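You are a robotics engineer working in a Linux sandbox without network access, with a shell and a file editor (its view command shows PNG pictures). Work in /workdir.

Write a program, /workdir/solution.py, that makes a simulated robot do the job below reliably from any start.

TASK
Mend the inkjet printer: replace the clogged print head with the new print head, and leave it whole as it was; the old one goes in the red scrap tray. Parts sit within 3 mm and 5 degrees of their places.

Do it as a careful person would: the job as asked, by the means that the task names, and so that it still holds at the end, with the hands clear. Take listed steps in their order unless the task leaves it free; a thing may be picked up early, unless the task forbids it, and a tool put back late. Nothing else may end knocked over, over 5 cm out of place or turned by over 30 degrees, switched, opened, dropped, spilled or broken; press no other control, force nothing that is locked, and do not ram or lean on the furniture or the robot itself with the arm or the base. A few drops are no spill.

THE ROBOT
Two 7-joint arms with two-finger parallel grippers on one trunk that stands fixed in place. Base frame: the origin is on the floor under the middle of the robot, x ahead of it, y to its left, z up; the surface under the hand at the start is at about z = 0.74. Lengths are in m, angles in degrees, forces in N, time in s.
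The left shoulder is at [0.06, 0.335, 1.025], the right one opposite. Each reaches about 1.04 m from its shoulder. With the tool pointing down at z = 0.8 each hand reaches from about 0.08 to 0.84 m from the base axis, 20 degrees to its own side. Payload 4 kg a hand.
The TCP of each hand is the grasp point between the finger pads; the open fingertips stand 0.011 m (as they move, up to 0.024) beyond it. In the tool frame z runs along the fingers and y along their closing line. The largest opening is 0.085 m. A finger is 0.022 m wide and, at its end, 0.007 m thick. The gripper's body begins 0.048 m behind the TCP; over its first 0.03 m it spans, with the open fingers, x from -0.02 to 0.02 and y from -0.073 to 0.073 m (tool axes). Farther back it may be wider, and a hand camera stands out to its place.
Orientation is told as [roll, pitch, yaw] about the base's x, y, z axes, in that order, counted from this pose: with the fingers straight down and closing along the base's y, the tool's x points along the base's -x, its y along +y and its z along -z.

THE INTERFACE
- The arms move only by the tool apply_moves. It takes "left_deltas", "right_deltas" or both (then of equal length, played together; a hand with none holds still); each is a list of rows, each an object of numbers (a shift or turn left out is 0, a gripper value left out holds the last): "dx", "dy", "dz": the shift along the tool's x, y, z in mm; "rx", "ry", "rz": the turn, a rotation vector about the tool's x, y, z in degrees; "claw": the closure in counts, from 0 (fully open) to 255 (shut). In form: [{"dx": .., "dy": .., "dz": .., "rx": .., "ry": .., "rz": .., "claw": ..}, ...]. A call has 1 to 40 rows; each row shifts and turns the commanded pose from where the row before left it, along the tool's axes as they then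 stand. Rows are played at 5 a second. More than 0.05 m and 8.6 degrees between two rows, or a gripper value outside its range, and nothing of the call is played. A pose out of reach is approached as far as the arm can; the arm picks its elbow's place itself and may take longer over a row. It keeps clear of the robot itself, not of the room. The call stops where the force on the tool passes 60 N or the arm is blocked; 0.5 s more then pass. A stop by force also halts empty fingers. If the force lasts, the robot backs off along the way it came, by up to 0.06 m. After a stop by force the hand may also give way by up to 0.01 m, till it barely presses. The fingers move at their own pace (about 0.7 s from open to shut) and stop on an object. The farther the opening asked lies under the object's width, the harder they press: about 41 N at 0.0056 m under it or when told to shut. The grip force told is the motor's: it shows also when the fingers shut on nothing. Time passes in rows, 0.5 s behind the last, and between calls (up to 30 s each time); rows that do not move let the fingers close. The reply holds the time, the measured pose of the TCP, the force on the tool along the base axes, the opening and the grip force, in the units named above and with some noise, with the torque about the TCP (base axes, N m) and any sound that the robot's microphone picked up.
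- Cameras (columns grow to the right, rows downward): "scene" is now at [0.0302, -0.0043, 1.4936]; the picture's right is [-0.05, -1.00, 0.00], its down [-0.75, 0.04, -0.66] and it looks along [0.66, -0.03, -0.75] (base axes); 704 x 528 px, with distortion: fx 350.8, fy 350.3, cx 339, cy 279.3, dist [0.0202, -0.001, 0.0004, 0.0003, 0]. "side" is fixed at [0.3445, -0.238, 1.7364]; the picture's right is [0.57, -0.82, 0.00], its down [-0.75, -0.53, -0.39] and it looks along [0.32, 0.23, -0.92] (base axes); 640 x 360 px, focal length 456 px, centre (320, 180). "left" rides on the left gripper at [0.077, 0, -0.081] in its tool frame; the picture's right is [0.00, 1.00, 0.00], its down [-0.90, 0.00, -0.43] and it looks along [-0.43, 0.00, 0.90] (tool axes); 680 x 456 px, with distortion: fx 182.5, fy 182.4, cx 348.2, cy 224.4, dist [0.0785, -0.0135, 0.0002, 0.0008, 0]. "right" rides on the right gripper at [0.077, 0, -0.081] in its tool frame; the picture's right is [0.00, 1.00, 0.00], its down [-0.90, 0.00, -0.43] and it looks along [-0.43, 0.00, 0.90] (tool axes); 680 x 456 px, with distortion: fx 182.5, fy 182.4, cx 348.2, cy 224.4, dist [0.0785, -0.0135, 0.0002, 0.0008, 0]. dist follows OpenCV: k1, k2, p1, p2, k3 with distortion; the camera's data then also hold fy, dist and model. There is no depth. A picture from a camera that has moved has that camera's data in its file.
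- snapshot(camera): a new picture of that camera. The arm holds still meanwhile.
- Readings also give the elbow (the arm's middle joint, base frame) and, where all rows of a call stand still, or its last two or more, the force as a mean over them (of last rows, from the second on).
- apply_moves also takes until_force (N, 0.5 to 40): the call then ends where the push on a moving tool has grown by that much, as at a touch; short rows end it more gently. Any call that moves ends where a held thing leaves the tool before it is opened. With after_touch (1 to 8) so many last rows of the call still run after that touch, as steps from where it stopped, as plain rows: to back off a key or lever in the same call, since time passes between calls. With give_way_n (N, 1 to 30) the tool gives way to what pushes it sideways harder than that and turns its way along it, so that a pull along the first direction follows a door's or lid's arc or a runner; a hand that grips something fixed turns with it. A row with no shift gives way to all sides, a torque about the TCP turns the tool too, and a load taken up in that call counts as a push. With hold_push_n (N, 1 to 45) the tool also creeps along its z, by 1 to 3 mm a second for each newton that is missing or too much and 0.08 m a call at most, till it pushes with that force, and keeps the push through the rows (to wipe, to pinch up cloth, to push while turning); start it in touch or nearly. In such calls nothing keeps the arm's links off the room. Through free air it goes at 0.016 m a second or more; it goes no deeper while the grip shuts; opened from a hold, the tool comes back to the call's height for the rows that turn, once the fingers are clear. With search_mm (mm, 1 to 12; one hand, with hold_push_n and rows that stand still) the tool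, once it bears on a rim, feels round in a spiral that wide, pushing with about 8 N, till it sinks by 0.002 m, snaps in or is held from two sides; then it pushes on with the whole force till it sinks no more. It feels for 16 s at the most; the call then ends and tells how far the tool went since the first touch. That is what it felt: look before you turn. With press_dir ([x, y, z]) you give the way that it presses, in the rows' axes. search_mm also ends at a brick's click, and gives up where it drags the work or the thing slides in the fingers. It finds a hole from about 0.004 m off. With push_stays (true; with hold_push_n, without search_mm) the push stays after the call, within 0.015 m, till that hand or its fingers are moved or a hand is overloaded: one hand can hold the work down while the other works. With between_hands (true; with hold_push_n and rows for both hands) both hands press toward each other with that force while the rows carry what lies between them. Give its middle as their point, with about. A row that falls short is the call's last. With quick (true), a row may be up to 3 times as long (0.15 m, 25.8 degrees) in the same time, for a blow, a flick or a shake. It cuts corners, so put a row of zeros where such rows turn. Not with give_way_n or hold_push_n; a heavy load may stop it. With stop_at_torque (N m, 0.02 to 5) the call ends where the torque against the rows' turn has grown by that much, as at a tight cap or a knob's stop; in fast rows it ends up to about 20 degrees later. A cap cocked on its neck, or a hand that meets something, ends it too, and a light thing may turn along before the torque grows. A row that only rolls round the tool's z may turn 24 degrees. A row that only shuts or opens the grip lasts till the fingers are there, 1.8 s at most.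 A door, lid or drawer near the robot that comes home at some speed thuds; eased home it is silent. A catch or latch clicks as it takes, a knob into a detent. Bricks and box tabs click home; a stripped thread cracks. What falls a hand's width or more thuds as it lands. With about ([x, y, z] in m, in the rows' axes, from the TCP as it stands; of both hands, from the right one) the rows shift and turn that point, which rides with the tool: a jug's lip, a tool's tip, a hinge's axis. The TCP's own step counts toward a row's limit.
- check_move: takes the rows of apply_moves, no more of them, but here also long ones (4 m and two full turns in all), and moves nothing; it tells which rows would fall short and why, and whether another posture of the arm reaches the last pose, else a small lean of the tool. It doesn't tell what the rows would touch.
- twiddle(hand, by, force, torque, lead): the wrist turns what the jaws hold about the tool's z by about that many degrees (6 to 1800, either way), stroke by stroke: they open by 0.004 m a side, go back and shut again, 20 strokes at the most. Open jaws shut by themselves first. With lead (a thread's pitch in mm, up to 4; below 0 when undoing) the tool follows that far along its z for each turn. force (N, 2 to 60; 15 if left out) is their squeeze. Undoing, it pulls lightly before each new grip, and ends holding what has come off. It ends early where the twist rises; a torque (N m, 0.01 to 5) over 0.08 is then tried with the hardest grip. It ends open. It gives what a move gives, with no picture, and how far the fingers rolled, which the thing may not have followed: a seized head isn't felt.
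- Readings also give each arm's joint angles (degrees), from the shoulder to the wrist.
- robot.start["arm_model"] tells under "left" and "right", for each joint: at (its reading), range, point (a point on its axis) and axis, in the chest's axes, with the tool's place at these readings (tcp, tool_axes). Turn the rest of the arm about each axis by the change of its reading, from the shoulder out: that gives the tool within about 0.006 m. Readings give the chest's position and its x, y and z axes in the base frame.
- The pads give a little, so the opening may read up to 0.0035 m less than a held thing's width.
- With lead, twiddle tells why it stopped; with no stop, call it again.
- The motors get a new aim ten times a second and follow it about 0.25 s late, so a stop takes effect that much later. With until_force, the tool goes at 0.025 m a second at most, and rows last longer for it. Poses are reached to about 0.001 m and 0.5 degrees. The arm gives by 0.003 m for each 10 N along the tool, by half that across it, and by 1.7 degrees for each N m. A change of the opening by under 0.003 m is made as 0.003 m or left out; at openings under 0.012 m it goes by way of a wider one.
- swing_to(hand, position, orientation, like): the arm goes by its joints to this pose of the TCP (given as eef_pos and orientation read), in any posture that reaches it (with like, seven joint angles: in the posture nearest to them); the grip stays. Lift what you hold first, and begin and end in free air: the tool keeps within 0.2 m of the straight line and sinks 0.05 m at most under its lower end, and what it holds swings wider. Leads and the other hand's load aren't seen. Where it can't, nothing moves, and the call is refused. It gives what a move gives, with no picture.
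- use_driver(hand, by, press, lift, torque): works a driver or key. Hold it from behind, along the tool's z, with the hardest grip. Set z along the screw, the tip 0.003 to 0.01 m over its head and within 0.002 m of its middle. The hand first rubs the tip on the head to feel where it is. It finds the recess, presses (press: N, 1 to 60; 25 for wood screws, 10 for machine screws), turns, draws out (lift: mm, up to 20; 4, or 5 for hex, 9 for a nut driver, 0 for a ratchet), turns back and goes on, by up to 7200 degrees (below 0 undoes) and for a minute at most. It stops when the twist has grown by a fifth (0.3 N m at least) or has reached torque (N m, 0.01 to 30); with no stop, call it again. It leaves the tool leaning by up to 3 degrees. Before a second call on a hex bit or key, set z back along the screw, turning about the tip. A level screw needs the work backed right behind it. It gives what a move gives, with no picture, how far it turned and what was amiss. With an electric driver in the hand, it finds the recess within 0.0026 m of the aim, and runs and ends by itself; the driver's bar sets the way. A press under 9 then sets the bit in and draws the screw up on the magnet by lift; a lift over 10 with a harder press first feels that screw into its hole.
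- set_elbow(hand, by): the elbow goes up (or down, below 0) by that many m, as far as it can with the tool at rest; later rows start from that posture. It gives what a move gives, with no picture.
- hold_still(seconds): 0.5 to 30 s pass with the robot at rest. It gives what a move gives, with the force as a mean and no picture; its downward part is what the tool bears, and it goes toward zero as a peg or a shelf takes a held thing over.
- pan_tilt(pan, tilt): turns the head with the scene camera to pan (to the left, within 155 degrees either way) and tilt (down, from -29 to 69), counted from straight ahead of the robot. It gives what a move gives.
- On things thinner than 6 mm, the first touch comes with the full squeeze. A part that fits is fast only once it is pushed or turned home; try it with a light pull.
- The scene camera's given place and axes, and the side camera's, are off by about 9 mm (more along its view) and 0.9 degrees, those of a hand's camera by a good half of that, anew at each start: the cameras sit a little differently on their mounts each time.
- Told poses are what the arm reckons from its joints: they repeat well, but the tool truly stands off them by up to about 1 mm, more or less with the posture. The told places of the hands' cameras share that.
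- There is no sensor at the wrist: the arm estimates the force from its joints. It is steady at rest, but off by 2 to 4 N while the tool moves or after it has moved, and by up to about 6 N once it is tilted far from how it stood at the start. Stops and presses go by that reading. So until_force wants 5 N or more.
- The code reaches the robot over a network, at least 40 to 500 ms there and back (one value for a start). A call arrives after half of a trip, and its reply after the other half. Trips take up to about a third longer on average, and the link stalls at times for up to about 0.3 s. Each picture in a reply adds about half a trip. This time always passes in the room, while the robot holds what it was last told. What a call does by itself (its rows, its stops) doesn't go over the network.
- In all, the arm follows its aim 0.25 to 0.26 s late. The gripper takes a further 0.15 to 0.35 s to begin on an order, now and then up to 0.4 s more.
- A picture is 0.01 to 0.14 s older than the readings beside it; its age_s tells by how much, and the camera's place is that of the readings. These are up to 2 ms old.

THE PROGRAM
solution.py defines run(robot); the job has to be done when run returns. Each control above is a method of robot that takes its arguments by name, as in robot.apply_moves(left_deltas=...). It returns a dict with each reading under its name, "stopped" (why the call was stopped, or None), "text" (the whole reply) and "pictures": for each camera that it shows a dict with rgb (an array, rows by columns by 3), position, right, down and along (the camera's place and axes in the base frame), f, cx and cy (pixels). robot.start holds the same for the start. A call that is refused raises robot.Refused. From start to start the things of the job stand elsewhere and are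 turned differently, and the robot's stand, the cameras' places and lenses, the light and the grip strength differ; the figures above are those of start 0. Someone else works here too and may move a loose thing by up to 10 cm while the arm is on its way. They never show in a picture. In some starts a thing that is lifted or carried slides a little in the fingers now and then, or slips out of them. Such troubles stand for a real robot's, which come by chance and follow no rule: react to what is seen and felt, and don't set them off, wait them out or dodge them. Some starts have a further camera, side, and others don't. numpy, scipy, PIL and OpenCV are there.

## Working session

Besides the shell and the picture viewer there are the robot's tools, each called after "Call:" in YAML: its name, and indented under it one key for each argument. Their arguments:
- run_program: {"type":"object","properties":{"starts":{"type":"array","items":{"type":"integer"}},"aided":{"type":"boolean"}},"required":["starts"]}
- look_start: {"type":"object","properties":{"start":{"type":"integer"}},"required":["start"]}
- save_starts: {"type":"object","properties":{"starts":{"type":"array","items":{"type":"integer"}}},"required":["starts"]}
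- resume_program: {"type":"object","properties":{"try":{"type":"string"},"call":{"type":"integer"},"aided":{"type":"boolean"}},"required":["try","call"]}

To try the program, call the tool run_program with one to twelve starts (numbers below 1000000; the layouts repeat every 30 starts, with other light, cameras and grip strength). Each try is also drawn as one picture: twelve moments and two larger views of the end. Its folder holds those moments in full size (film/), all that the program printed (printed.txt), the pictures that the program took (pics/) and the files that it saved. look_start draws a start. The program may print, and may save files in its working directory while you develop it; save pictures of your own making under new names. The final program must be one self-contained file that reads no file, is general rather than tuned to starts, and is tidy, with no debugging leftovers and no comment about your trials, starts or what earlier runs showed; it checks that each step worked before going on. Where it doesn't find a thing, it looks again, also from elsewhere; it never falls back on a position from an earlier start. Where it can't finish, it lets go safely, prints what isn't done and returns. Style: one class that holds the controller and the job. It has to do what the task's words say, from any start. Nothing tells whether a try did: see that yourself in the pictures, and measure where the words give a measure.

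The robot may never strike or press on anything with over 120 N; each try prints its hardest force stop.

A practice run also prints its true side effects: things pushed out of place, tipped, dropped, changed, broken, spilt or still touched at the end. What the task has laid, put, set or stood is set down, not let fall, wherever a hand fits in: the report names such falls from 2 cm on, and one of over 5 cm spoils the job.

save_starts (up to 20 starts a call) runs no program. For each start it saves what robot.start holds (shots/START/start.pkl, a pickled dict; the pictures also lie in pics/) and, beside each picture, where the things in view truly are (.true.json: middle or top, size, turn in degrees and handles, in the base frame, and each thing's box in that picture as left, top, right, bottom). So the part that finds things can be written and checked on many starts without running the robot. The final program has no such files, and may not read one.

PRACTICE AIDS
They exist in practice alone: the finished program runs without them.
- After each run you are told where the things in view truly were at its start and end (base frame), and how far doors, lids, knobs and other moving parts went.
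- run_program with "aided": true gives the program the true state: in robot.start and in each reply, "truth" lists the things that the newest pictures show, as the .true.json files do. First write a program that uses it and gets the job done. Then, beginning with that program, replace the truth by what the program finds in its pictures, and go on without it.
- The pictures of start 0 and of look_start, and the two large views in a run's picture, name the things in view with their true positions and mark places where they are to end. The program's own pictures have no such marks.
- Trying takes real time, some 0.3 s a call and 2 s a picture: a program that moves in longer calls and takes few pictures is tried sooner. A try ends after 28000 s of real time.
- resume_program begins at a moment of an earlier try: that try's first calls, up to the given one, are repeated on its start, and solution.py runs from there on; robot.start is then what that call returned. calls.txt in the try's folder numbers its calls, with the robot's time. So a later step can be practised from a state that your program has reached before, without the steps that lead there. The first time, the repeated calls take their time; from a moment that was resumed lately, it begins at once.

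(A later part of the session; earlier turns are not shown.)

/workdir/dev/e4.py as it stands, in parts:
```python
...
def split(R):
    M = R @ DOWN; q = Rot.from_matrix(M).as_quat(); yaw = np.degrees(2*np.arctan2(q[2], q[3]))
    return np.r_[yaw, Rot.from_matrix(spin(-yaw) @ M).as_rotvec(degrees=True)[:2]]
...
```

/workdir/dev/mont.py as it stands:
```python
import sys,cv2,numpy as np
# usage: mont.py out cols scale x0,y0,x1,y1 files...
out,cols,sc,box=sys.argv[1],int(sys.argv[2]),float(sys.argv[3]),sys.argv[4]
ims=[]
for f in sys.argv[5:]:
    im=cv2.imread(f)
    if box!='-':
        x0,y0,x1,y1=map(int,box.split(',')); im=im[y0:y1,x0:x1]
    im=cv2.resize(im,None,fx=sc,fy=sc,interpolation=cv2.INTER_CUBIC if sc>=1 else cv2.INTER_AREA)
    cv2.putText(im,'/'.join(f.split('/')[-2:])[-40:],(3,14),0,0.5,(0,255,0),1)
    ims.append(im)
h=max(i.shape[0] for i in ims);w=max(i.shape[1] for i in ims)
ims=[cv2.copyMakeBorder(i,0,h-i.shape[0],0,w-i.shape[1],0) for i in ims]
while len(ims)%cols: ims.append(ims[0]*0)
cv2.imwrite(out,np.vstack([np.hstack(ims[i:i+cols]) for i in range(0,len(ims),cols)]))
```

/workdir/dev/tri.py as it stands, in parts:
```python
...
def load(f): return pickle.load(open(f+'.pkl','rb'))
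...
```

```bash
cd /workdir; cut -c1-200 runs/009_start2/printed.txt | sed -n '1,400p' | grep -v "left F" | tail -130
```

```text
go [ 0.588 -0.24   0.932] | t 77.7 r [0.5889, -0.2399, 0.9316] [0.1, 0.3, 90.0] F [-0.5, -0.8, 0.5] w 0.0083 40.7 j7 -87.8  
   TRUE pulled old [0.617, -0.24, 0.898] -90.0 0
   TRUE  printer [0.64, -0.24, 0.802] -90.0 0
go [0.4  0.35 1.  ] | t 82.3 l [0.3968, 0.3512, 1.0029] [-0.5, 0.7, 90.5] F [1.7, -0.2, -1.5] w 0.0 31.5 j7 95.1  
go [ 0.368 -0.12   0.809] | t 85.5 r [0.3681, -0.1209, 0.808] [0.1, 0.3, 90.0] F [0.6, 0.2, 1.6] w 0.0083 40.9 j7 -107.3  
   TRUE put old [0.396, -0.12, 0.775] -90.0 0
go [ 0.368 -0.12   0.787] | t 87.9 r [0.3683, -0.1207, 0.7977] [0.1, 0.3, 90.0] F [0.3, 0.2, 2.1] w 0.0083 40.9 j7 -106.6 stopped in row 5 (right hand): the force on the tool changed by as much as was
claw 160 | t 89.3 r [0.3683, -0.1207, 0.7976] [0.1, 0.3, 90.0] F [0.3, 0.7, 1.5] w 0.0312 0.1 j7 -106.6  
go [ 0.368 -0.12   0.847] | t 90.5 r [0.3686, -0.1209, 0.8478] [0.0, 0.2, 90.0] F [0.8, 0.1, 1.2] w 0.0312 0.1 j7 -109.8  
   TRUE laid old [0.396, -0.12, 0.765] -90.0 0
go [ 0.4 -0.4  1. ] | t 93.9 r [0.4003, -0.4005, 1.0012] [0.1, 0.0, 90.0] F [0.3, 1.5, 0.4] w 0.0312 0.0 j7 -71.1  
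ferry old (0, 0, 0)
go [ 0.328 -0.12   0.92 ] | t 99.8 l [0.3286, -0.1207, 0.9252] [0.8, -0.3, -89.4] F [1.3, 0.1, 0.2] w 0.0 31.8 j7 -135.9  
go [ 0.368 -0.12   0.857] | t 101.5 l [0.3699, -0.1207, 0.8624] [0.7, -0.5, -89.5] F [0.5, 0.5, 0.9] w 0.032 0.0 j7 -130.6  
   TRUE above old [0.396, -0.12, 0.765] -90.0 0
go [ 0.368 -0.12   0.809] | t 103.2 l [0.3707, -0.1209, 0.8141] [0.7, -0.4, -89.5] F [0.4, 0.2, 0.6] w 0.032 0.0 j7 -129.2  
go [ 0.368 -0.12   0.797] | t 104.4 l [0.3698, -0.1218, 0.8026] [0.7, -0.5, -89.5] F [0.6, -0.4, 0.8] w 0.032 0.0 j7 -128.9  
   TRUE at old [0.396, -0.12, 0.765] -90.0 0
claw 255 | t 106.5 l [0.37, -0.1217, 0.803] [0.7, -0.5, -89.5] F [0.7, -0.4, 0.6] w 0.0083 40.7 j7 -128.8  
go [ 0.368 -0.12   0.852] | t 107.8 l [0.37, -0.1211, 0.8583] [0.7, -0.4, -89.5] F [0.5, 0.2, -1.1] w 0.0083 40.4 j7 -130.5  
   TRUE lifted old [0.398, -0.12, 0.82] -89.0 0
to 135
go [0.5898 0.0748 0.813 ] | t 114.1 l [0.591, 0.0754, 0.8193] [0.0, 0.8, 135.6] F [1.5, -0.5, 1.0] w 0.0083 40.9 j7 14.4  
   TRUE put old [0.573, 0.055, 0.781] 136.0 1
go [0.5898 0.0748 0.791 ] | t 116.5 l [0.5907, 0.0754, 0.8074] [0.1, 0.7, 135.6] F [0.3, 1.4, 0.9] w 0.0083 40.5 j7 14.4 stopped in row 6 (left hand): the force on the tool changed by as much as was a
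claw 160 | t 117.9 l [0.5906, 0.0754, 0.8073] [0.1, 0.7, 135.6] F [0.4, 1.4, 0.6] w 0.0317 0.1 j7 14.4  
go [0.5898 0.0748 0.851 ] | t 119.0 l [0.5899, 0.0757, 0.8502] [0.2, 0.7, 135.6] F [1.1, -0.2, 0.2] w 0.0317 0.1 j7 14.7  
   TRUE laid old [0.573, 0.054, 0.769] 136.0 0
go [0.4  0.35 1.  ] | t 123.3 l [0.3968, 0.3501, 0.9961] [-0.6, 0.5, 90.4] F [1.6, -0.1, -1.3] w 0.0317 0.1 j7 91.3  
ferry new (5, 0, 5)
go [0.6665 0.0907 0.92  ] | t 128.5 l [0.6663, 0.0928, 0.9218] [0.6, 5.1, -153.7] F [1.0, 0.6, -0.6] w 0.0317 0.1 j7 -46.7  
go [0.7112 0.093  0.8576] | t 129.9 l [0.7116, 0.0955, 0.8585] [0.6, 5.0, -153.6] F [0.7, -0.3, -0.5] w 0.0317 0.2 j7 -45.3  
   TRUE above new [0.73, 0.071, 0.765] -154.0 0
go [0.715  0.0948 0.8098] | t 131.5 l [0.7157, 0.097, 0.8103] [0.6, 5.1, -153.7] F [0.4, 0.1, 1.3] w 0.0317 0.1 j7 -45.2  
go [0.7159 0.0953 0.7979] | t 132.7 l [0.7169, 0.097, 0.799] [0.6, 5.0, -153.7] F [0.8, 0.5, 0.1] w 0.0317 0.1 j7 -45.2  
   TRUE at new [0.73, 0.071, 0.765] -154.0 0
claw 255 | t 134.8 l [0.7168, 0.0969, 0.7996] [0.6, 5.1, -153.7] F [0.6, 1.0, 0.4] w 0.0083 40.9 j7 -45.2  
go [0.7159 0.0953 0.8529] | t 135.9 l [0.7165, 0.0982, 0.8535] [0.5, 5.0, -153.7] F [0.8, 0.9, -0.7] w 0.0083 41.1 j7 -45.0  
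   TRUE lifted new [0.73, 0.073, 0.822] -154.0 2
to 90
go [ 0.424  -0.118   0.8099] | t 142.3 l [0.4264, -0.118, 0.8108] [-0.5, 5.6, 90.5] F [0.4, -0.1, -1.4] w 0.0083 40.5 j7 24.9  
   TRUE put new [0.399, -0.12, 0.776] 91.0 0
go [ 0.424  -0.118   0.7879] | t 144.7 l [0.4267, -0.1185, 0.7997] [-0.5, 5.5, 90.5] F [0.4, -0.4, 1.2] w 0.0083 40.5 j7 24.8 stopped in row 5 (left hand): the force on the tool changed by as much as 
claw 160 | t 146.1 l [0.4267, -0.1185, 0.7996] [-0.5, 5.5, 90.5] F [0.6, -0.5, 0.9] w 0.0317 0.1 j7 24.8  
go [ 0.424  -0.118   0.8479] | t 148.0 l [0.4262, -0.1181, 0.8463] [-0.5, 5.5, 90.6] F [0.5, -0.4, 0.1] w 0.0317 0.1 j7 25.9  
   TRUE laid new [0.399, -0.12, 0.765] 91.0 0
go [0.4  0.35 1.  ] | t 152.4 l [0.396, 0.3505, 0.9951] [-0.4, 0.5, 90.6] F [0.9, -1.2, 0.7] w 0.0317 0.0 j7 89.5  
go [ 0.427  -0.1195  0.93  ] | t 158.4 r [0.4275, -0.1198, 0.9295] [-0.1, -0.2, -89.1] F [0.3, 0.9, 0.8] w 0.0312 0.0 j7 58.5  
go [ 0.427  -0.1195  0.857 ] | t 159.6 r [0.4269, -0.1198, 0.8566] [-0.2, -0.3, -89.0] F [-1.1, 0.7, 1.0] w 0.0312 0.2 j7 57.3  
   TRUE above new [0.399, -0.12, 0.765] 91.0 0
go [ 0.427  -0.1195  0.809 ] | t 161.2 r [0.4273, -0.1201, 0.8093] [-0.2, -0.3, -89.0] F [0.0, 1.0, 2.1] w 0.0317 0.1 j7 56.5  
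go [ 0.427  -0.1195  0.797 ] | t 162.5 r [0.4274, -0.1203, 0.7972] [-0.2, -0.3, -89.0] F [-0.8, 0.9, 2.2] w 0.0312 0.0 j7 56.2  
   TRUE at new [0.399, -0.12, 0.765] 91.0 0
claw 255 | t 164.6 r [0.4272, -0.1203, 0.7971] [-0.1, -0.3, -89.0] F [-1.2, 1.0, 2.2] w 0.0083 40.7 j7 56.2  
go [ 0.427  -0.1195  0.837 ] | t 165.8 r [0.4273, -0.1205, 0.8375] [-0.1, -0.3, -89.0] F [1.4, 0.3, -0.2] w 0.0083 40.6 j7 56.7  
   TRUE lifted new [0.4, -0.12, 0.805] 91.0 1
go [ 0.588 -0.24   0.907] | t 172.6 r [0.5887, -0.2408, 0.9074] [0.2, 0.3, 90.3] F [-0.6, 0.5, 0.6] w 0.0083 40.7 j7 -79.6  
   TRUE over new [0.617, -0.242, 0.876] -90.0 1
go [ 0.588 -0.24   0.863] | t 176.5 r [0.588, -0.2397, 0.8682] [0.1, -0.3, 89.9] F [-0.6, 1.8, 1.1] w 0.0083 40.7 j7 -77.4 stopped in row 12 (right hand): the force on the tool changed by as much as w
   TRUE touch new [0.616, -0.24, 0.836] -90.0 0
go [ 0.588  -0.24    0.8662] | t 178.0 r [0.588, -0.2395, 0.8682] [0.0, 0.0, 90.0] F [-1.0, 2.3, 3.7] w 0.0083 41.0 j7 -77.6  
go [ 0.588  -0.24    0.8642] | t 178.9 r [0.5881, -0.2395, 0.8681] [0.0, -0.1, 90.1] F [-1.9, 2.0, 7.1] w 0.0083 40.7 j7 -77.5  
go [ 0.588  -0.24    0.8622] | t 179.9 r [0.588, -0.2395, 0.868] [-0.1, -0.1, 90.0] F [-3.1, 2.0, 10.4] w 0.0083 40.7 j7 -77.5  
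go [ 0.588  -0.24    0.8602] | t 180.9 r [0.5879, -0.2395, 0.8678] [-0.2, -0.1, 90.0] F [-4.1, 1.7, 13.5] w 0.0083 40.7 j7 -77.4  
go [ 0.588  -0.24    0.8582] | t 181.9 r [0.5878, -0.2395, 0.8677] [-0.3, -0.1, 90.0] F [-5.3, 1.5, 17.0] w 0.0083 40.0 j7 -77.4  
go [ 0.588  -0.24    0.8562] | t 182.9 r [0.5878, -0.2395, 0.8677] [-0.3, -0.1, 90.0] F [-7.8, 1.6, 19.5] w 0.0083 40.8 j7 -77.4  
go [ 0.588  -0.24    0.8542] | t 183.9 r [0.588, -0.2392, 0.867] [-0.1, -0.2, 90.0] F [-7.4, 2.3, 22.5] w 0.0083 40.7 j7 -77.4  snap
go [ 0.588  -0.24    0.8522] | t 184.8 r [0.588, -0.2392, 0.8669] [0.0, -0.1, 90.0] F [-7.9, 1.6, 25.9] w 0.0083 40.3 j7 -77.5  
go [ 0.588  -0.24    0.8502] | t 185.9 r [0.588, -0.2392, 0.8669] [-0.1, -0.1, 90.0] F [-8.5, 1.5, 29.1] w 0.0083 40.3 j7 -77.5  
   TRUE pressed new [0.616, -0.24, 0.835] -90.0 0
go [ 0.588  -0.2392  0.8689] | t 187.5 r [0.5881, -0.2391, 0.867] [0.0, -0.1, 90.0] F [1.0, 1.6, -4.0] w 0.0083 40.7 j7 -77.6  
claw 175 | t 189.3 r [0.5881, -0.2392, 0.8671] [0.0, -0.1, 90.0] F [-0.2, 0.7, 0.2] w 0.0264 0.0 j7 -77.6  
go [ 0.588 -0.24   0.927] | t 190.5 r [0.5884, -0.2401, 0.9271] [0.1, 0.5, 90.0] F [0.4, 0.9, 0.7] w 0.0264 0.0 j7 -80.4  
   TRUE done new [0.616, -0.24, 0.835] -90.0 0
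go [ 0.407 -0.32   0.93 ] | t 193.4 r [0.4074, -0.3207, 0.9306] [0.0, 0.4, 90.0] F [0.4, 0.5, 0.4] w 0.0264 0.1 j7 -75.8  
go [ 0.407  -0.32    0.8595] | t 195.1 r [0.4072, -0.321, 0.8603] [0.1, 0.2, 90.1] F [0.2, 0.4, 0.4] w 0.0752 0.0 j7 -66.9  
   TRUE above black [0.407, -0.32, 0.766] -90.0 0
go [ 0.407  -0.32    0.8115] | t 196.9 r [0.4073, -0.3209, 0.8119] [0.1, 0.2, 90.1] F [-0.1, 0.4, 1.7] w 0.0752 0.1 j7 -59.2  
go [ 0.407  -0.32    0.7995] | t 198.3 r [0.4066, -0.3205, 0.7996] [0.1, 0.2, 90.1] F [-0.1, 0.4, 1.7] w 0.0752 0.1 j7 -57.5  
   TRUE at black [0.407, -0.32, 0.766] -90.0 0
claw 255 | t 200.8 r [0.4068, -0.3205, 0.8001] [0.1, 0.1, 90.1] F [0.0, 0.4, 1.7] w 0.0531 41.0 j7 -57.6  
go [ 0.407  -0.32    0.8395] | t 202.1 r [0.407, -0.3206, 0.8404] [0.0, 0.1, 90.1] F [0.6, 0.3, 0.3] w 0.0531 40.8 j7 -63.1  
   TRUE lifted black [0.407, -0.32, 0.806] -90.0 0
go [ 0.621  -0.224   0.9135] | t 205.4 r [0.622, -0.2238, 0.9132] [0.1, 0.1, 90.1] F [0.2, -0.2, 0.6] w 0.0531 40.8 j7 -82.1  
   TRUE over black [0.622, -0.224, 0.879] -90.0 0
go [ 0.621  -0.224   0.8795] | t 208.5 r [0.6211, -0.224, 0.8856] [0.1, 0.1, 90.1] F [-0.5, 0.7, 3.0] w 0.0531 40.6 j7 -80.5 stopped in row 9 (right hand): the force on the tool changed by as much as 
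   TRUE touch black [0.621, -0.224, 0.852] -90.0 0
go [ 0.621  -0.224   0.8836] | t 210.0 r [0.6212, -0.224, 0.8856] [0.1, 0.1, 90.1] F [-1.1, 0.5, 5.6] w 0.0531 40.6 j7 -80.5  
go [ 0.621  -0.224   0.8816] | t 211.0 r [0.6213, -0.224, 0.8855] [0.1, 0.1, 90.1] F [-2.0, 0.4, 8.6] w 0.0531 40.8 j7 -80.5  
go [ 0.621  -0.224   0.8796] | t 211.9 r [0.6213, -0.224, 0.8855] [0.1, 0.1, 90.1] F [-3.0, 0.3, 11.8] w 0.0531 40.6 j7 -80.5  
go [ 0.621  -0.224   0.8776] | t 212.9 r [0.6214, -0.2241, 0.8854] [0.1, 0.1, 90.1] F [-3.9, 0.1, 14.9] w 0.0531 40.9 j7 -80.5  
go [ 0.621  -0.224   0.8756] | t 214.0 r [0.6215, -0.2241, 0.8854] [0.1, 0.0, 90.1] F [-4.8, 0.1, 17.8] w 0.0531 41.3 j7 -80.4  
go [ 0.621  -0.224   0.8736] | t 214.9 r [0.6215, -0.2241, 0.8853] [0.1, 0.0, 90.1] F [-5.8, 0.0, 21.0] w 0.0531 41.2 j7 -80.4  
go [ 0.621  -0.224   0.8716] | t 215.9 r [0.621, -0.2243, 0.8846] [0.1, 0.1, 90.1] F [-8.0, -0.2, 23.6] w 0.0531 41.1 j7 -80.5  snap
go [ 0.621  -0.224   0.8696] | t 216.9 r [0.621, -0.2243, 0.8846] [0.1, 0.1, 90.1] F [-9.5, -0.1, 26.6] w 0.0531 40.5 j7 -80.5  
go [ 0.621  -0.224   0.8676] | t 217.9 r [0.621, -0.2243, 0.8846] [0.1, 0.1, 90.1] F [-10.3, -0.3, 29.6] w 0.0531 40.3 j7 -80.5  
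   TRUE pressed black [0.621, -0.224, 0.85] -90.0 0
go [ 0.621  -0.2243  0.8866] | t 219.4 r [0.621, -0.2243, 0.8846] [0.1, 0.1, 90.1] F [-2.5, 0.8, -0.8] w 0.0531 40.5 j7 -80.5  
claw 50 | t 220.8 r [0.6221, -0.2246, 0.8865] [0.1, 0.1, 90.1] F [-0.8, 0.2, 0.7] w 0.0688 0.0 j7 -80.6  
go [ 0.621  -0.224   0.9435] | t 222.0 r [0.6218, -0.2248, 0.9432] [0.1, 0.2, 90.1] F [-0.5, -0.2, 0.1] w 0.0688 0.0 j7 -82.7  
   TRUE done black [0.621, -0.224, 0.85] -90.0 0
go [ 0.407 -0.411  0.93 ] | t 225.2 r [0.4073, -0.4118, 0.9315] [-0.1, -0.1, 90.1] F [0.1, -0.7, 1.0] w 0.0688 0.1 j7 -58.2  
go [ 0.407  -0.411   0.8595] | t 226.6 r [0.4079, -0.4121, 0.8602] [0.1, 0.1, 90.1] F [-0.2, 0.1, 0.6] w 0.0749 0.1 j7 -50.3  
   TRUE above colour [0.407, -0.411, 0.766] -90.0 0
go [ 0.407  -0.411   0.8115] | t 228.3 r [0.4075, -0.412, 0.8122] [0.2, 0.1, 90.1] F [-1.3, 0.4, 0.4] w 0.0749 0.1 j7 -44.4  
go [ 0.407  -0.411   0.7995] | t 229.6 r [0.4079, -0.4118, 0.8002] [0.1, 0.1, 90.1] F [0.4, 0.7, 0.4] w 0.0749 0.0 j7 -42.8  
   TRUE at colour [0.407, -0.411, 0.766] -90.0 0
claw 255 | t 232.3 r [0.408, -0.4118, 0.8007] [0.1, 0.1, 90.1] F [0.6, 0.5, 0.4] w 0.0531 40.6 j7 -42.8  
go [ 0.407  -0.411   0.8395] | t 233.6 r [0.407, -0.412, 0.8412] [0.1, 0.1, 90.1] F [0.6, 0.9, 1.6] w 0.0531 40.9 j7 -48.0  
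   TRUE lifted colour [0.407, -0.411, 0.806] -90.0 0
RESYNC
go [ 0.621  -0.251   0.9435] | t 236.2 r [0.5016, -0.3421, 0.9485] [0.4, 0.3, 90.0] F [0.3, 0.5, 0.7] w 0.0 14.4 j7 -68.5 stopped in row 7 (right hand): the held thing left the tool; the commanded pos
   TRUE over colour [0.48, -0.322, 0.755] -110.0 90
go [ 0.621  -0.251   0.8795] | t 246.6 r [0.6228, -0.2501, 0.8802] [0.4, 0.2, 90.0] F [-0.5, -0.1, 0.3] w 0.0 32.9 j7 -78.0  
   TRUE touch colour [0.48, -0.322, 0.755] -110.0 90
go [ 0.621  -0.251   0.8775] | t 248.1 r [0.6226, -0.2503, 0.878] [0.3, 0.2, 90.0] F [-0.9, 0.2, 0.1] w 0.0 33.6 j7 -77.9  
go [ 0.621  -0.251   0.8755] | t 249.1 r [0.6225, -0.2503, 0.8762] [0.3, 0.2, 90.0] F [-0.5, 0.2, 0.1] w 0.0 33.0 j7 -77.8  
go [ 0.621  -0.251   0.8735] | t 250.2 r [0.6226, -0.2502, 0.874] [0.4, 0.2, 90.0] F [0.1, -0.2, 0.0] w 0.0 32.8 j7 -77.8  
go [ 0.621  -0.251   0.8715] | t 251.2 r [0.6223, -0.2503, 0.8721] [0.4, 0.2, 90.0] F [0.1, 0.4, 0.5] w 0.0 33.1 j7 -77.7  
go [ 0.621  -0.251   0.8695] | t 252.2 r [0.6225, -0.2504, 0.8701] [0.4, 0.2, 90.0] F [-0.3, -0.4, 0.3] w 0.0 32.8 j7 -77.6  
go [ 0.621  -0.251   0.8675] | t 253.3 r [0.6224, -0.2502, 0.8681] [0.3, 0.2, 90.0] F [-0.1, -0.2, -0.1] w 0.0 33.0 j7 -77.6  
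go [ 0.621  -0.251   0.8655] | t 254.2 r [0.6225, -0.2502, 0.8661] [0.3, 0.2, 90.0] F [0.2, 0.3, 0.0] w 0.0 33.3 j7 -77.5  
go [ 0.621  -0.251   0.8635] | t 255.2 r [0.6225, -0.2505, 0.8641] [0.3, 0.2, 90.0] F [0.2, 0.1, 0.7] w 0.0 33.3 j7 -77.4  
go [ 0.621  -0.251   0.8615] | t 256.2 r [0.6223, -0.2503, 0.8619] [0.4, 0.2, 90.0] F [-0.2, 1.0, 1.3] w 0.0 33.2 j7 -77.4  
   TRUE pressed colour [0.48, -0.322, 0.755] -110.0 90
go [ 0.6223 -0.2503  0.8639] | t 257.7 r [0.6235, -0.2496, 0.8646] [0.3, 0.2, 90.0] F [-0.1, 0.4, 1.1] w 0.0 33.0 j7 -77.6  
claw 50 | t 259.6 r [0.6254, -0.2499, 0.8659] [0.1, 0.2, 89.9] F [3.2, -0.8, 1.3] w 0.0691 0.1 j7 -77.6  
go [ 0.621  -0.251   0.9435] | t 260.8 r [0.6221, -0.2503, 0.9446] [0.2, 0.2, 90.0] F [-0.3, 1.3, 0.2] w 0.068 0.1 j7 -80.3  
   TRUE done colour [0.48, -0.322, 0.755] -110.0 90
go [ 0.516 -0.34   1.   ] | t 263.4 r [0.5172, -0.3396, 1.0002] [0.1, 0.0, 90.0] F [-0.5, 0.2, 0.9] w 0.068 0.1 j7 -71.1  
```

```bash
cd /workdir; ls runs/009_start2 | grep -v pkl | tr '\n' ' '; ls runs/009_start2/film; python3 dev/mont.py /tmp/m1.png 2 1.4 - runs/009_start2/01_scene.png runs/009_start2/02_high.png runs/009_start2/05_above_colour.png runs/009_start2/06_held_colour.png
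```

```text
01_scene.png 02_high.png 03_hold.png 04_hold.png 05_above_colour.png 06_held_colour.png 07_put_colour.png 08_laid_colour.png 09_above_black.png 10_held_black.png 11_put_black.png 12_laid_black.png 13_above_old.png 14_held_old.png 15_put_old.png 16_laid_old.png 17_scene.png 18_above_old.png 19_at_old.png 20_held_old.png 21_put_old.png 22_laid_old.png 23_scene.png 24_above_new.png 25_at_new.png 26_held_new.png 27_put_new.png 28_laid_new.png 29_scene.png 30_above_new.png 31_at_new.png 32_held_new.png 33_over_new.png 34_touch_new.png 35_in_new.png 36_done_new.png 37_scene.png 38_above_black.png 39_at_black.png 40_held_black.png 41_over_black.png 42_touch_black.png 43_in_black.png 44_done_black.png 45_scene.png 46_above_colour.png 47_at_colour.png 48_held_colour.png 49_over_colour.png 50_touch_colour.png 51_in_colour.png 52_done_colour.png 53_scene.png calls.txt film film.png pics printed.txt solution.py 00_0s.png
01_12s.png
02_35s.png
03_51s.png
04_73s.png
05_94s.png
06_114s.png
07_130s.png
08_161s.png
09_191s.png
10_236s.png
11_264s.png
```

View /tmp/m1.png

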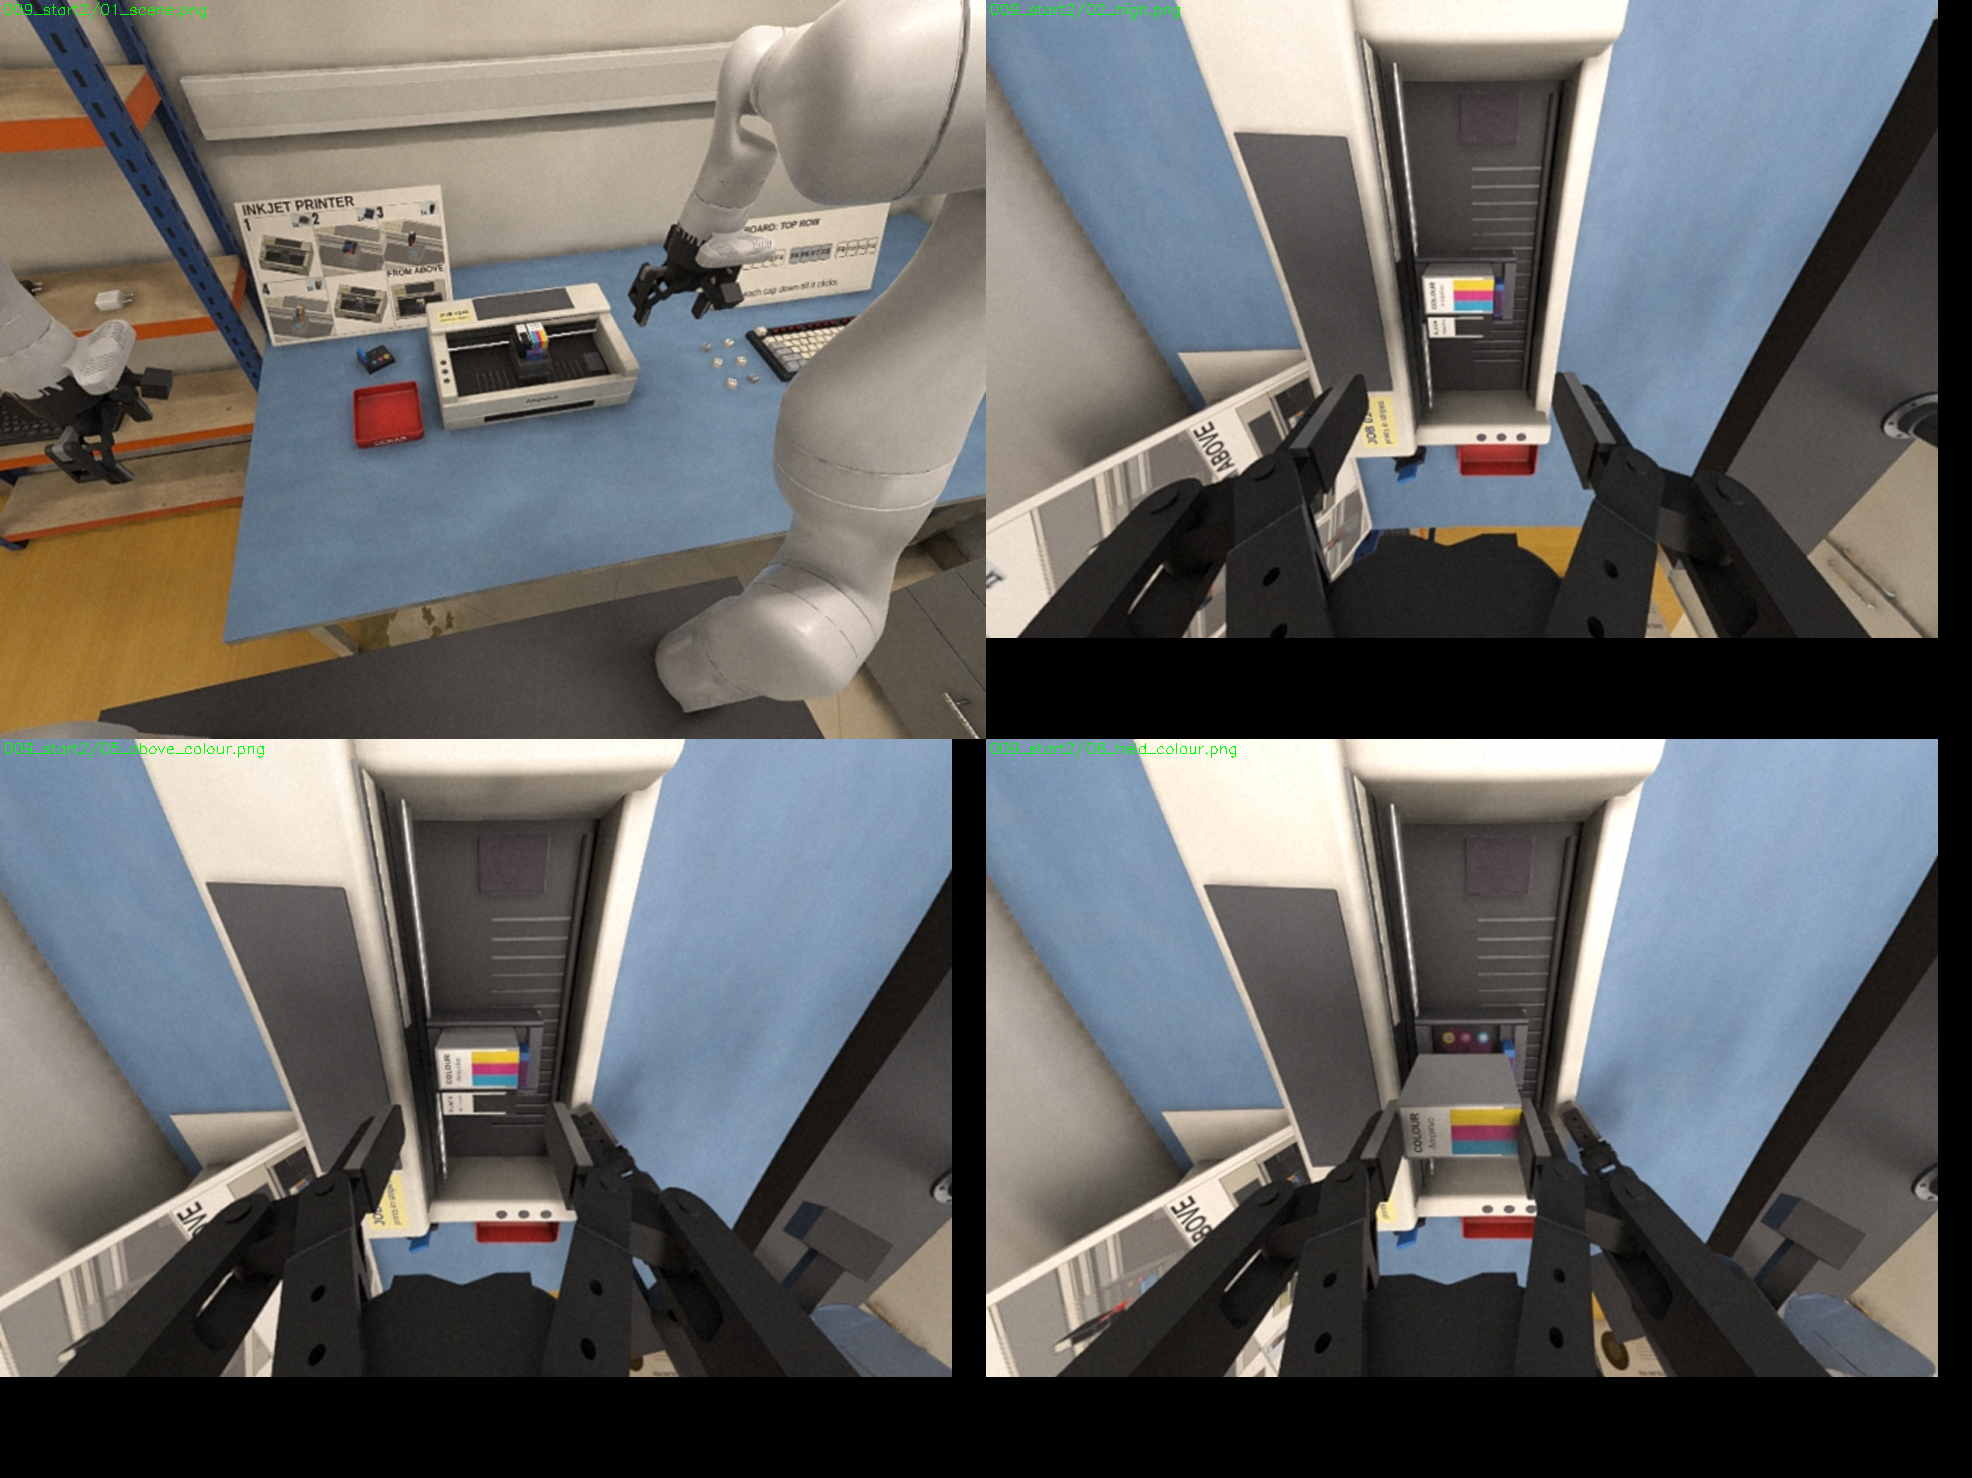

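```bash
cd /workdir; R=runs/009_start2; python3 dev/mont.py /tmp/m1.png 4 2.0 220,130,470,370 $R/08_laid_colour.png $R/12_laid_black.png $R/13_above_old.png $R/14_held_old.png $R/16_laid_old.png $R/22_laid_old.png $R/24_above_new.png $R/25_at_new.png $R/26_held_new.png $R/33_over_new.png $R/36_done_new.png $R/41_over_black.png
```

```text
(no output)
```

View /tmp/m1.png

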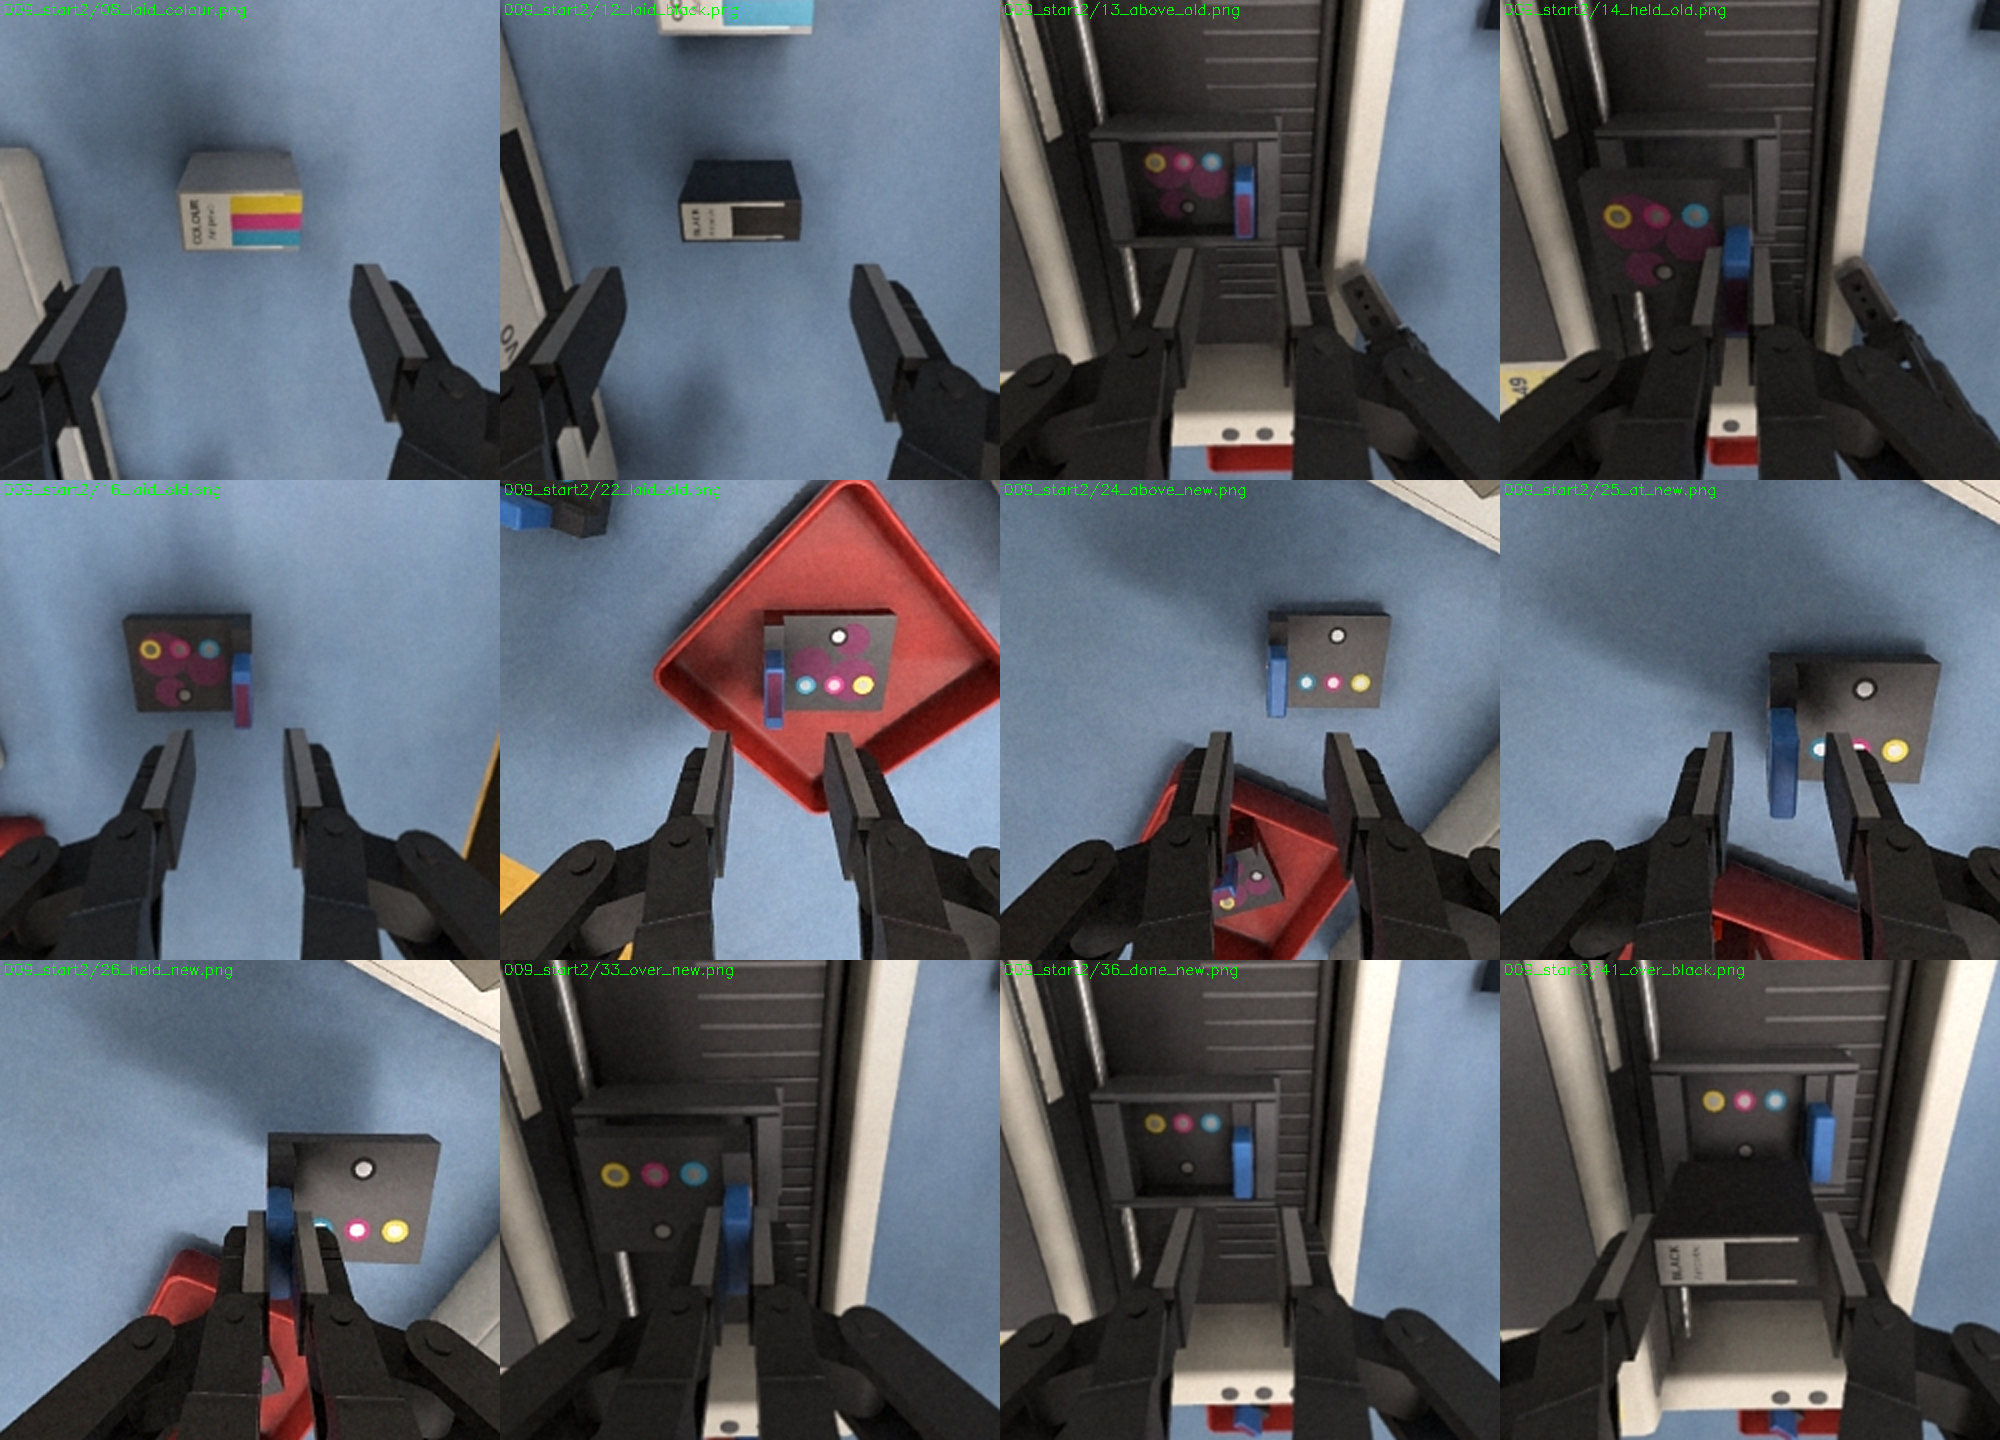

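```bash
cd /workdir; python3 - <<'E'
import json,glob
for n in range(30):
    f=sorted(glob.glob(f'shots/{n}/pics/*scene*.true.json'))[0]
    d=json.load(open(f)); th=d['things'] if isinstance(d,dict) else d
    t={o['name']:o for o in th}
    print(n,[ (k.split()[0],t[k]['centre'],t[k]['yaw']) for k in ('inkjet printer','new print head','red scrap tray') if k in t])
print(d if len(str(d))<3000 else str(d)[:3000])
E
cat runs/009_start2/calls.txt | head -5
```

```text
0 [('inkjet', [0.69, -0.24, 0.802], -90.0), ('new', [0.768, 0.072, 0.765], -1.0), ('red', [0.62, 0.055, 0.755], -90.0)]
1 [('inkjet', [0.64, -0.19, 0.802], -90.0), ('new', [0.696, 0.09, 0.765], -49.0), ('red', [0.57, 0.105, 0.755], -90.0)]
2 [('inkjet', [0.64, -0.24, 0.802], -90.0), ('new', [0.73, 0.071, 0.765], -154.0), ('red', [0.57, 0.055, 0.755], -90.0)]
3 [('inkjet', [0.64, -0.19, 0.802], -90.0), ('new', [0.756, 0.075, 0.765], -109.0), ('red', [0.57, 0.105, 0.755], -90.0)]
4 [('inkjet', [0.64, -0.14, 0.802], -90.0), ('new', [0.71, 0.175, 0.765], -101.0), ('red', [0.57, 0.155, 0.755], -90.0)]
5 [('inkjet', [0.69, -0.09, 0.802], -90.0), ('new', [0.757, 0.181, 0.765], 16.0), ('red', [0.62, 0.205, 0.755], -90.0)]
6 [('new', [0.797, 0.048, 0.765], 118.0), ('red', [0.62, 0.055, 0.755], -90.0)]
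7 [('inkjet', [0.69, -0.14, 0.802], -90.0), ('new', [0.785, 0.155, 0.765], -21.0), ('red', [0.62, 0.155, 0.755], -90.0)]
8 [('inkjet', [0.64, -0.09, 0.802], -90.0), ('new', [0.741, 0.202, 0.765], 49.0), ('red', [0.57, 0.205, 0.755], -90.0)]
9 [('inkjet', [0.64, -0.19, 0.802], -90.0), ('new', [0.727, 0.091, 0.765], 149.0), ('red', [0.57, 0.105, 0.755], -90.0)]
10 [('inkjet', [0.69, -0.24, 0.802], -90.0), ('new', [0.774, 0.086, 0.765], -125.0), ('red', [0.62, 0.055, 0.755], -90.0)]
11 [('inkjet', [0.64, -0.09, 0.802], -90.0), ('new', [0.716, 0.195, 0.765], -43.0), ('red', [0.57, 0.205, 0.755], -90.0)]
12 [('inkjet', [0.64, -0.14, 0.802], -90.0), ('new', [0.721, 0.142, 0.765], -72.0), ('red', [0.57, 0.155, 0.755], -90.0)]
13 [('inkjet', [0.69, -0.14, 0.802], -90.0), ('new', [0.789, 0.153, 0.765], 16.0), ('red', [0.62, 0.155, 0.755], -90.0)]
14 [('inkjet', [0.64, -0.14, 0.802], -90.0), ('new', [0.714, 0.136, 0.765], -43.0), ('red', [0.57, 0.155, 0.755], -90.0)]
15 [('inkjet', [0.64, -0.19, 0.802], -90.0), ('new', [0.693, 0.048, 0.765], -101.0), ('red', [0.57, 0.105, 0.755], -90.0)]
16 [('inkjet', [0.69, -0.14, 0.802], -90.0), ('new', [0.755, 0.139, 0.765], 19.0), ('red', [0.62, 0.155, 0.755], -90.0)]
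17 [('inkjet', [0.69, -0.24, 0.802], -90.0), ('new', [0.759, 0.03, 0.765], -129.0), ('red', [0.62, 0.055, 0.755], -90.0)]
18 [('inkjet', [0.69, -0.04, 0.802], -90.0), ('new', [0.782, 0.251, 0.765], -100.0), ('red', [0.62, 0.255, 0.755], -90.0)]
19 [('inkjet', [0.64, -0.09, 0.802], -90.0), ('new', [0.749, 0.149, 0.765], 179.0), ('red', [0.616, 0.229, 0.755], 28.0)]
20 [('inkjet', [0.64, -0.19, 0.802], -90.0), ('new', [0.739, 0.169, 0.765], -116.0), ('red', [0.57, 0.105, 0.755], -90.0)]
21 [('inkjet', [0.64, -0.09, 0.802], -90.0), ('new', [0.734, 0.182, 0.765], -33.0), ('red', [0.57, 0.205, 0.755], -90.0)]
22 [('inkjet', [0.69, -0.14, 0.802], -90.0), ('new', [0.76, 0.155, 0.765], 84.0), ('red', [0.62, 0.155, 0.755], -90.0)]
23 [('inkjet', [0.69, -0.14, 0.802], -90.0), ('new', [0.766, 0.137, 0.765], -53.0), ('red', [0.62, 0.155, 0.755], -90.0)]
24 [('inkjet', [0.64, -0.14, 0.802], -90.0), ('new', [0.715, 0.173, 0.765], -96.0), ('red', [0.57, 0.155, 0.755], -90.0)]
25 [('inkjet', [0.69, -0.04, 0.802], -90.0), ('new', [0.769, 0.256, 0.765], -136.0), ('red', [0.62, 0.255, 0.755], -90.0)]
26 [('inkjet', [0.64, -0.14, 0.802], -90.0), ('new', [0.729, 0.117, 0.765], 66.0), ('red', [0.57, 0.155, 0.755], -90.0)]
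27 [('inkjet', [0.64, -0.04, 0.802], -90.0), ('new', [0.724, 0.22, 0.765], -116.0), ('red', [0.57, 0.255, 0.755], -90.0)]
28 [('new', [0.778, 0.112, 0.765], 39.0), ('red', [0.62, 0.155, 0.755], -90.0)]
29 [('inkjet', [0.69, -0.14, 0.802], -90.0), ('new', [0.799, 0.167, 0.765], -175.0)]
{'time_s': 0.0, 'things': [{'name': 'new print head', 'centre': [0.799, 0.167, 0.765], 'size': [0.053, 0.064, 0.05], 'yaw': -175.0, 'tilt': 0, 'foot_top_z': [0.74, 0.79], 'box': [341, 170, 363, 193]}, {'name': 'black ink cartridge', 'centre': [0.671, -0.124, 0.85], 'size': [0.021, 0.053, 0.052], 'yaw': -90.0, 'tilt': 0, 'foot_top_z': [0.824, 0.876], 'box': [450, 192, 465, 220]}, {'name': 'colour ink cartridge', 'centre': [0.671, -0.151, 0.85], 'size': [0.031, 0.053, 0.052], 'yaw': -90.0, 'tilt': 0, 'foot_top_z': [0.824, 0.876], 'box': [462, 194, 478, 224]}, {'name': 'clogged print head', 'centre': [0.666, -0.14, 0.835], 'size': [0.053, 0.064, 0.05], 'yaw': -90.0, 'tilt': 0, 'foot_top_z': [0.81, 0.86], 'box': [450, 215, 472, 226]}, {'name': 'scrap tray', 'top': [0.674, 0.153, 0.744], 'size': [0.124, 0.124], 'yaw': 177.0}, {'name': 'inkjet printer', 'centre': [0.69, -0.14, 0.802], 'size': [0.38, 0.25, 0.125], 'yaw': -90.0, 'tilt': 0, 'foot_top_z': [0.74, 0.865], 'box': [376, 157, 545, 283]}, {'name': 'key cap', 'centre': [0.573, -0.561, 0.746], 'size': [0.018, 0.018, 0.012], 'yaw': -116.0, 'tilt': 0, 'foot_top_z': [0.74, 0.751], 'box': [618, 296, 630, 306]}]}
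1 3.1 s apply_moves
2 3.5 s snapshot
3 6.9 s apply_moves
4 7.2 s snapshot
5 11.5 s apply_moves
```

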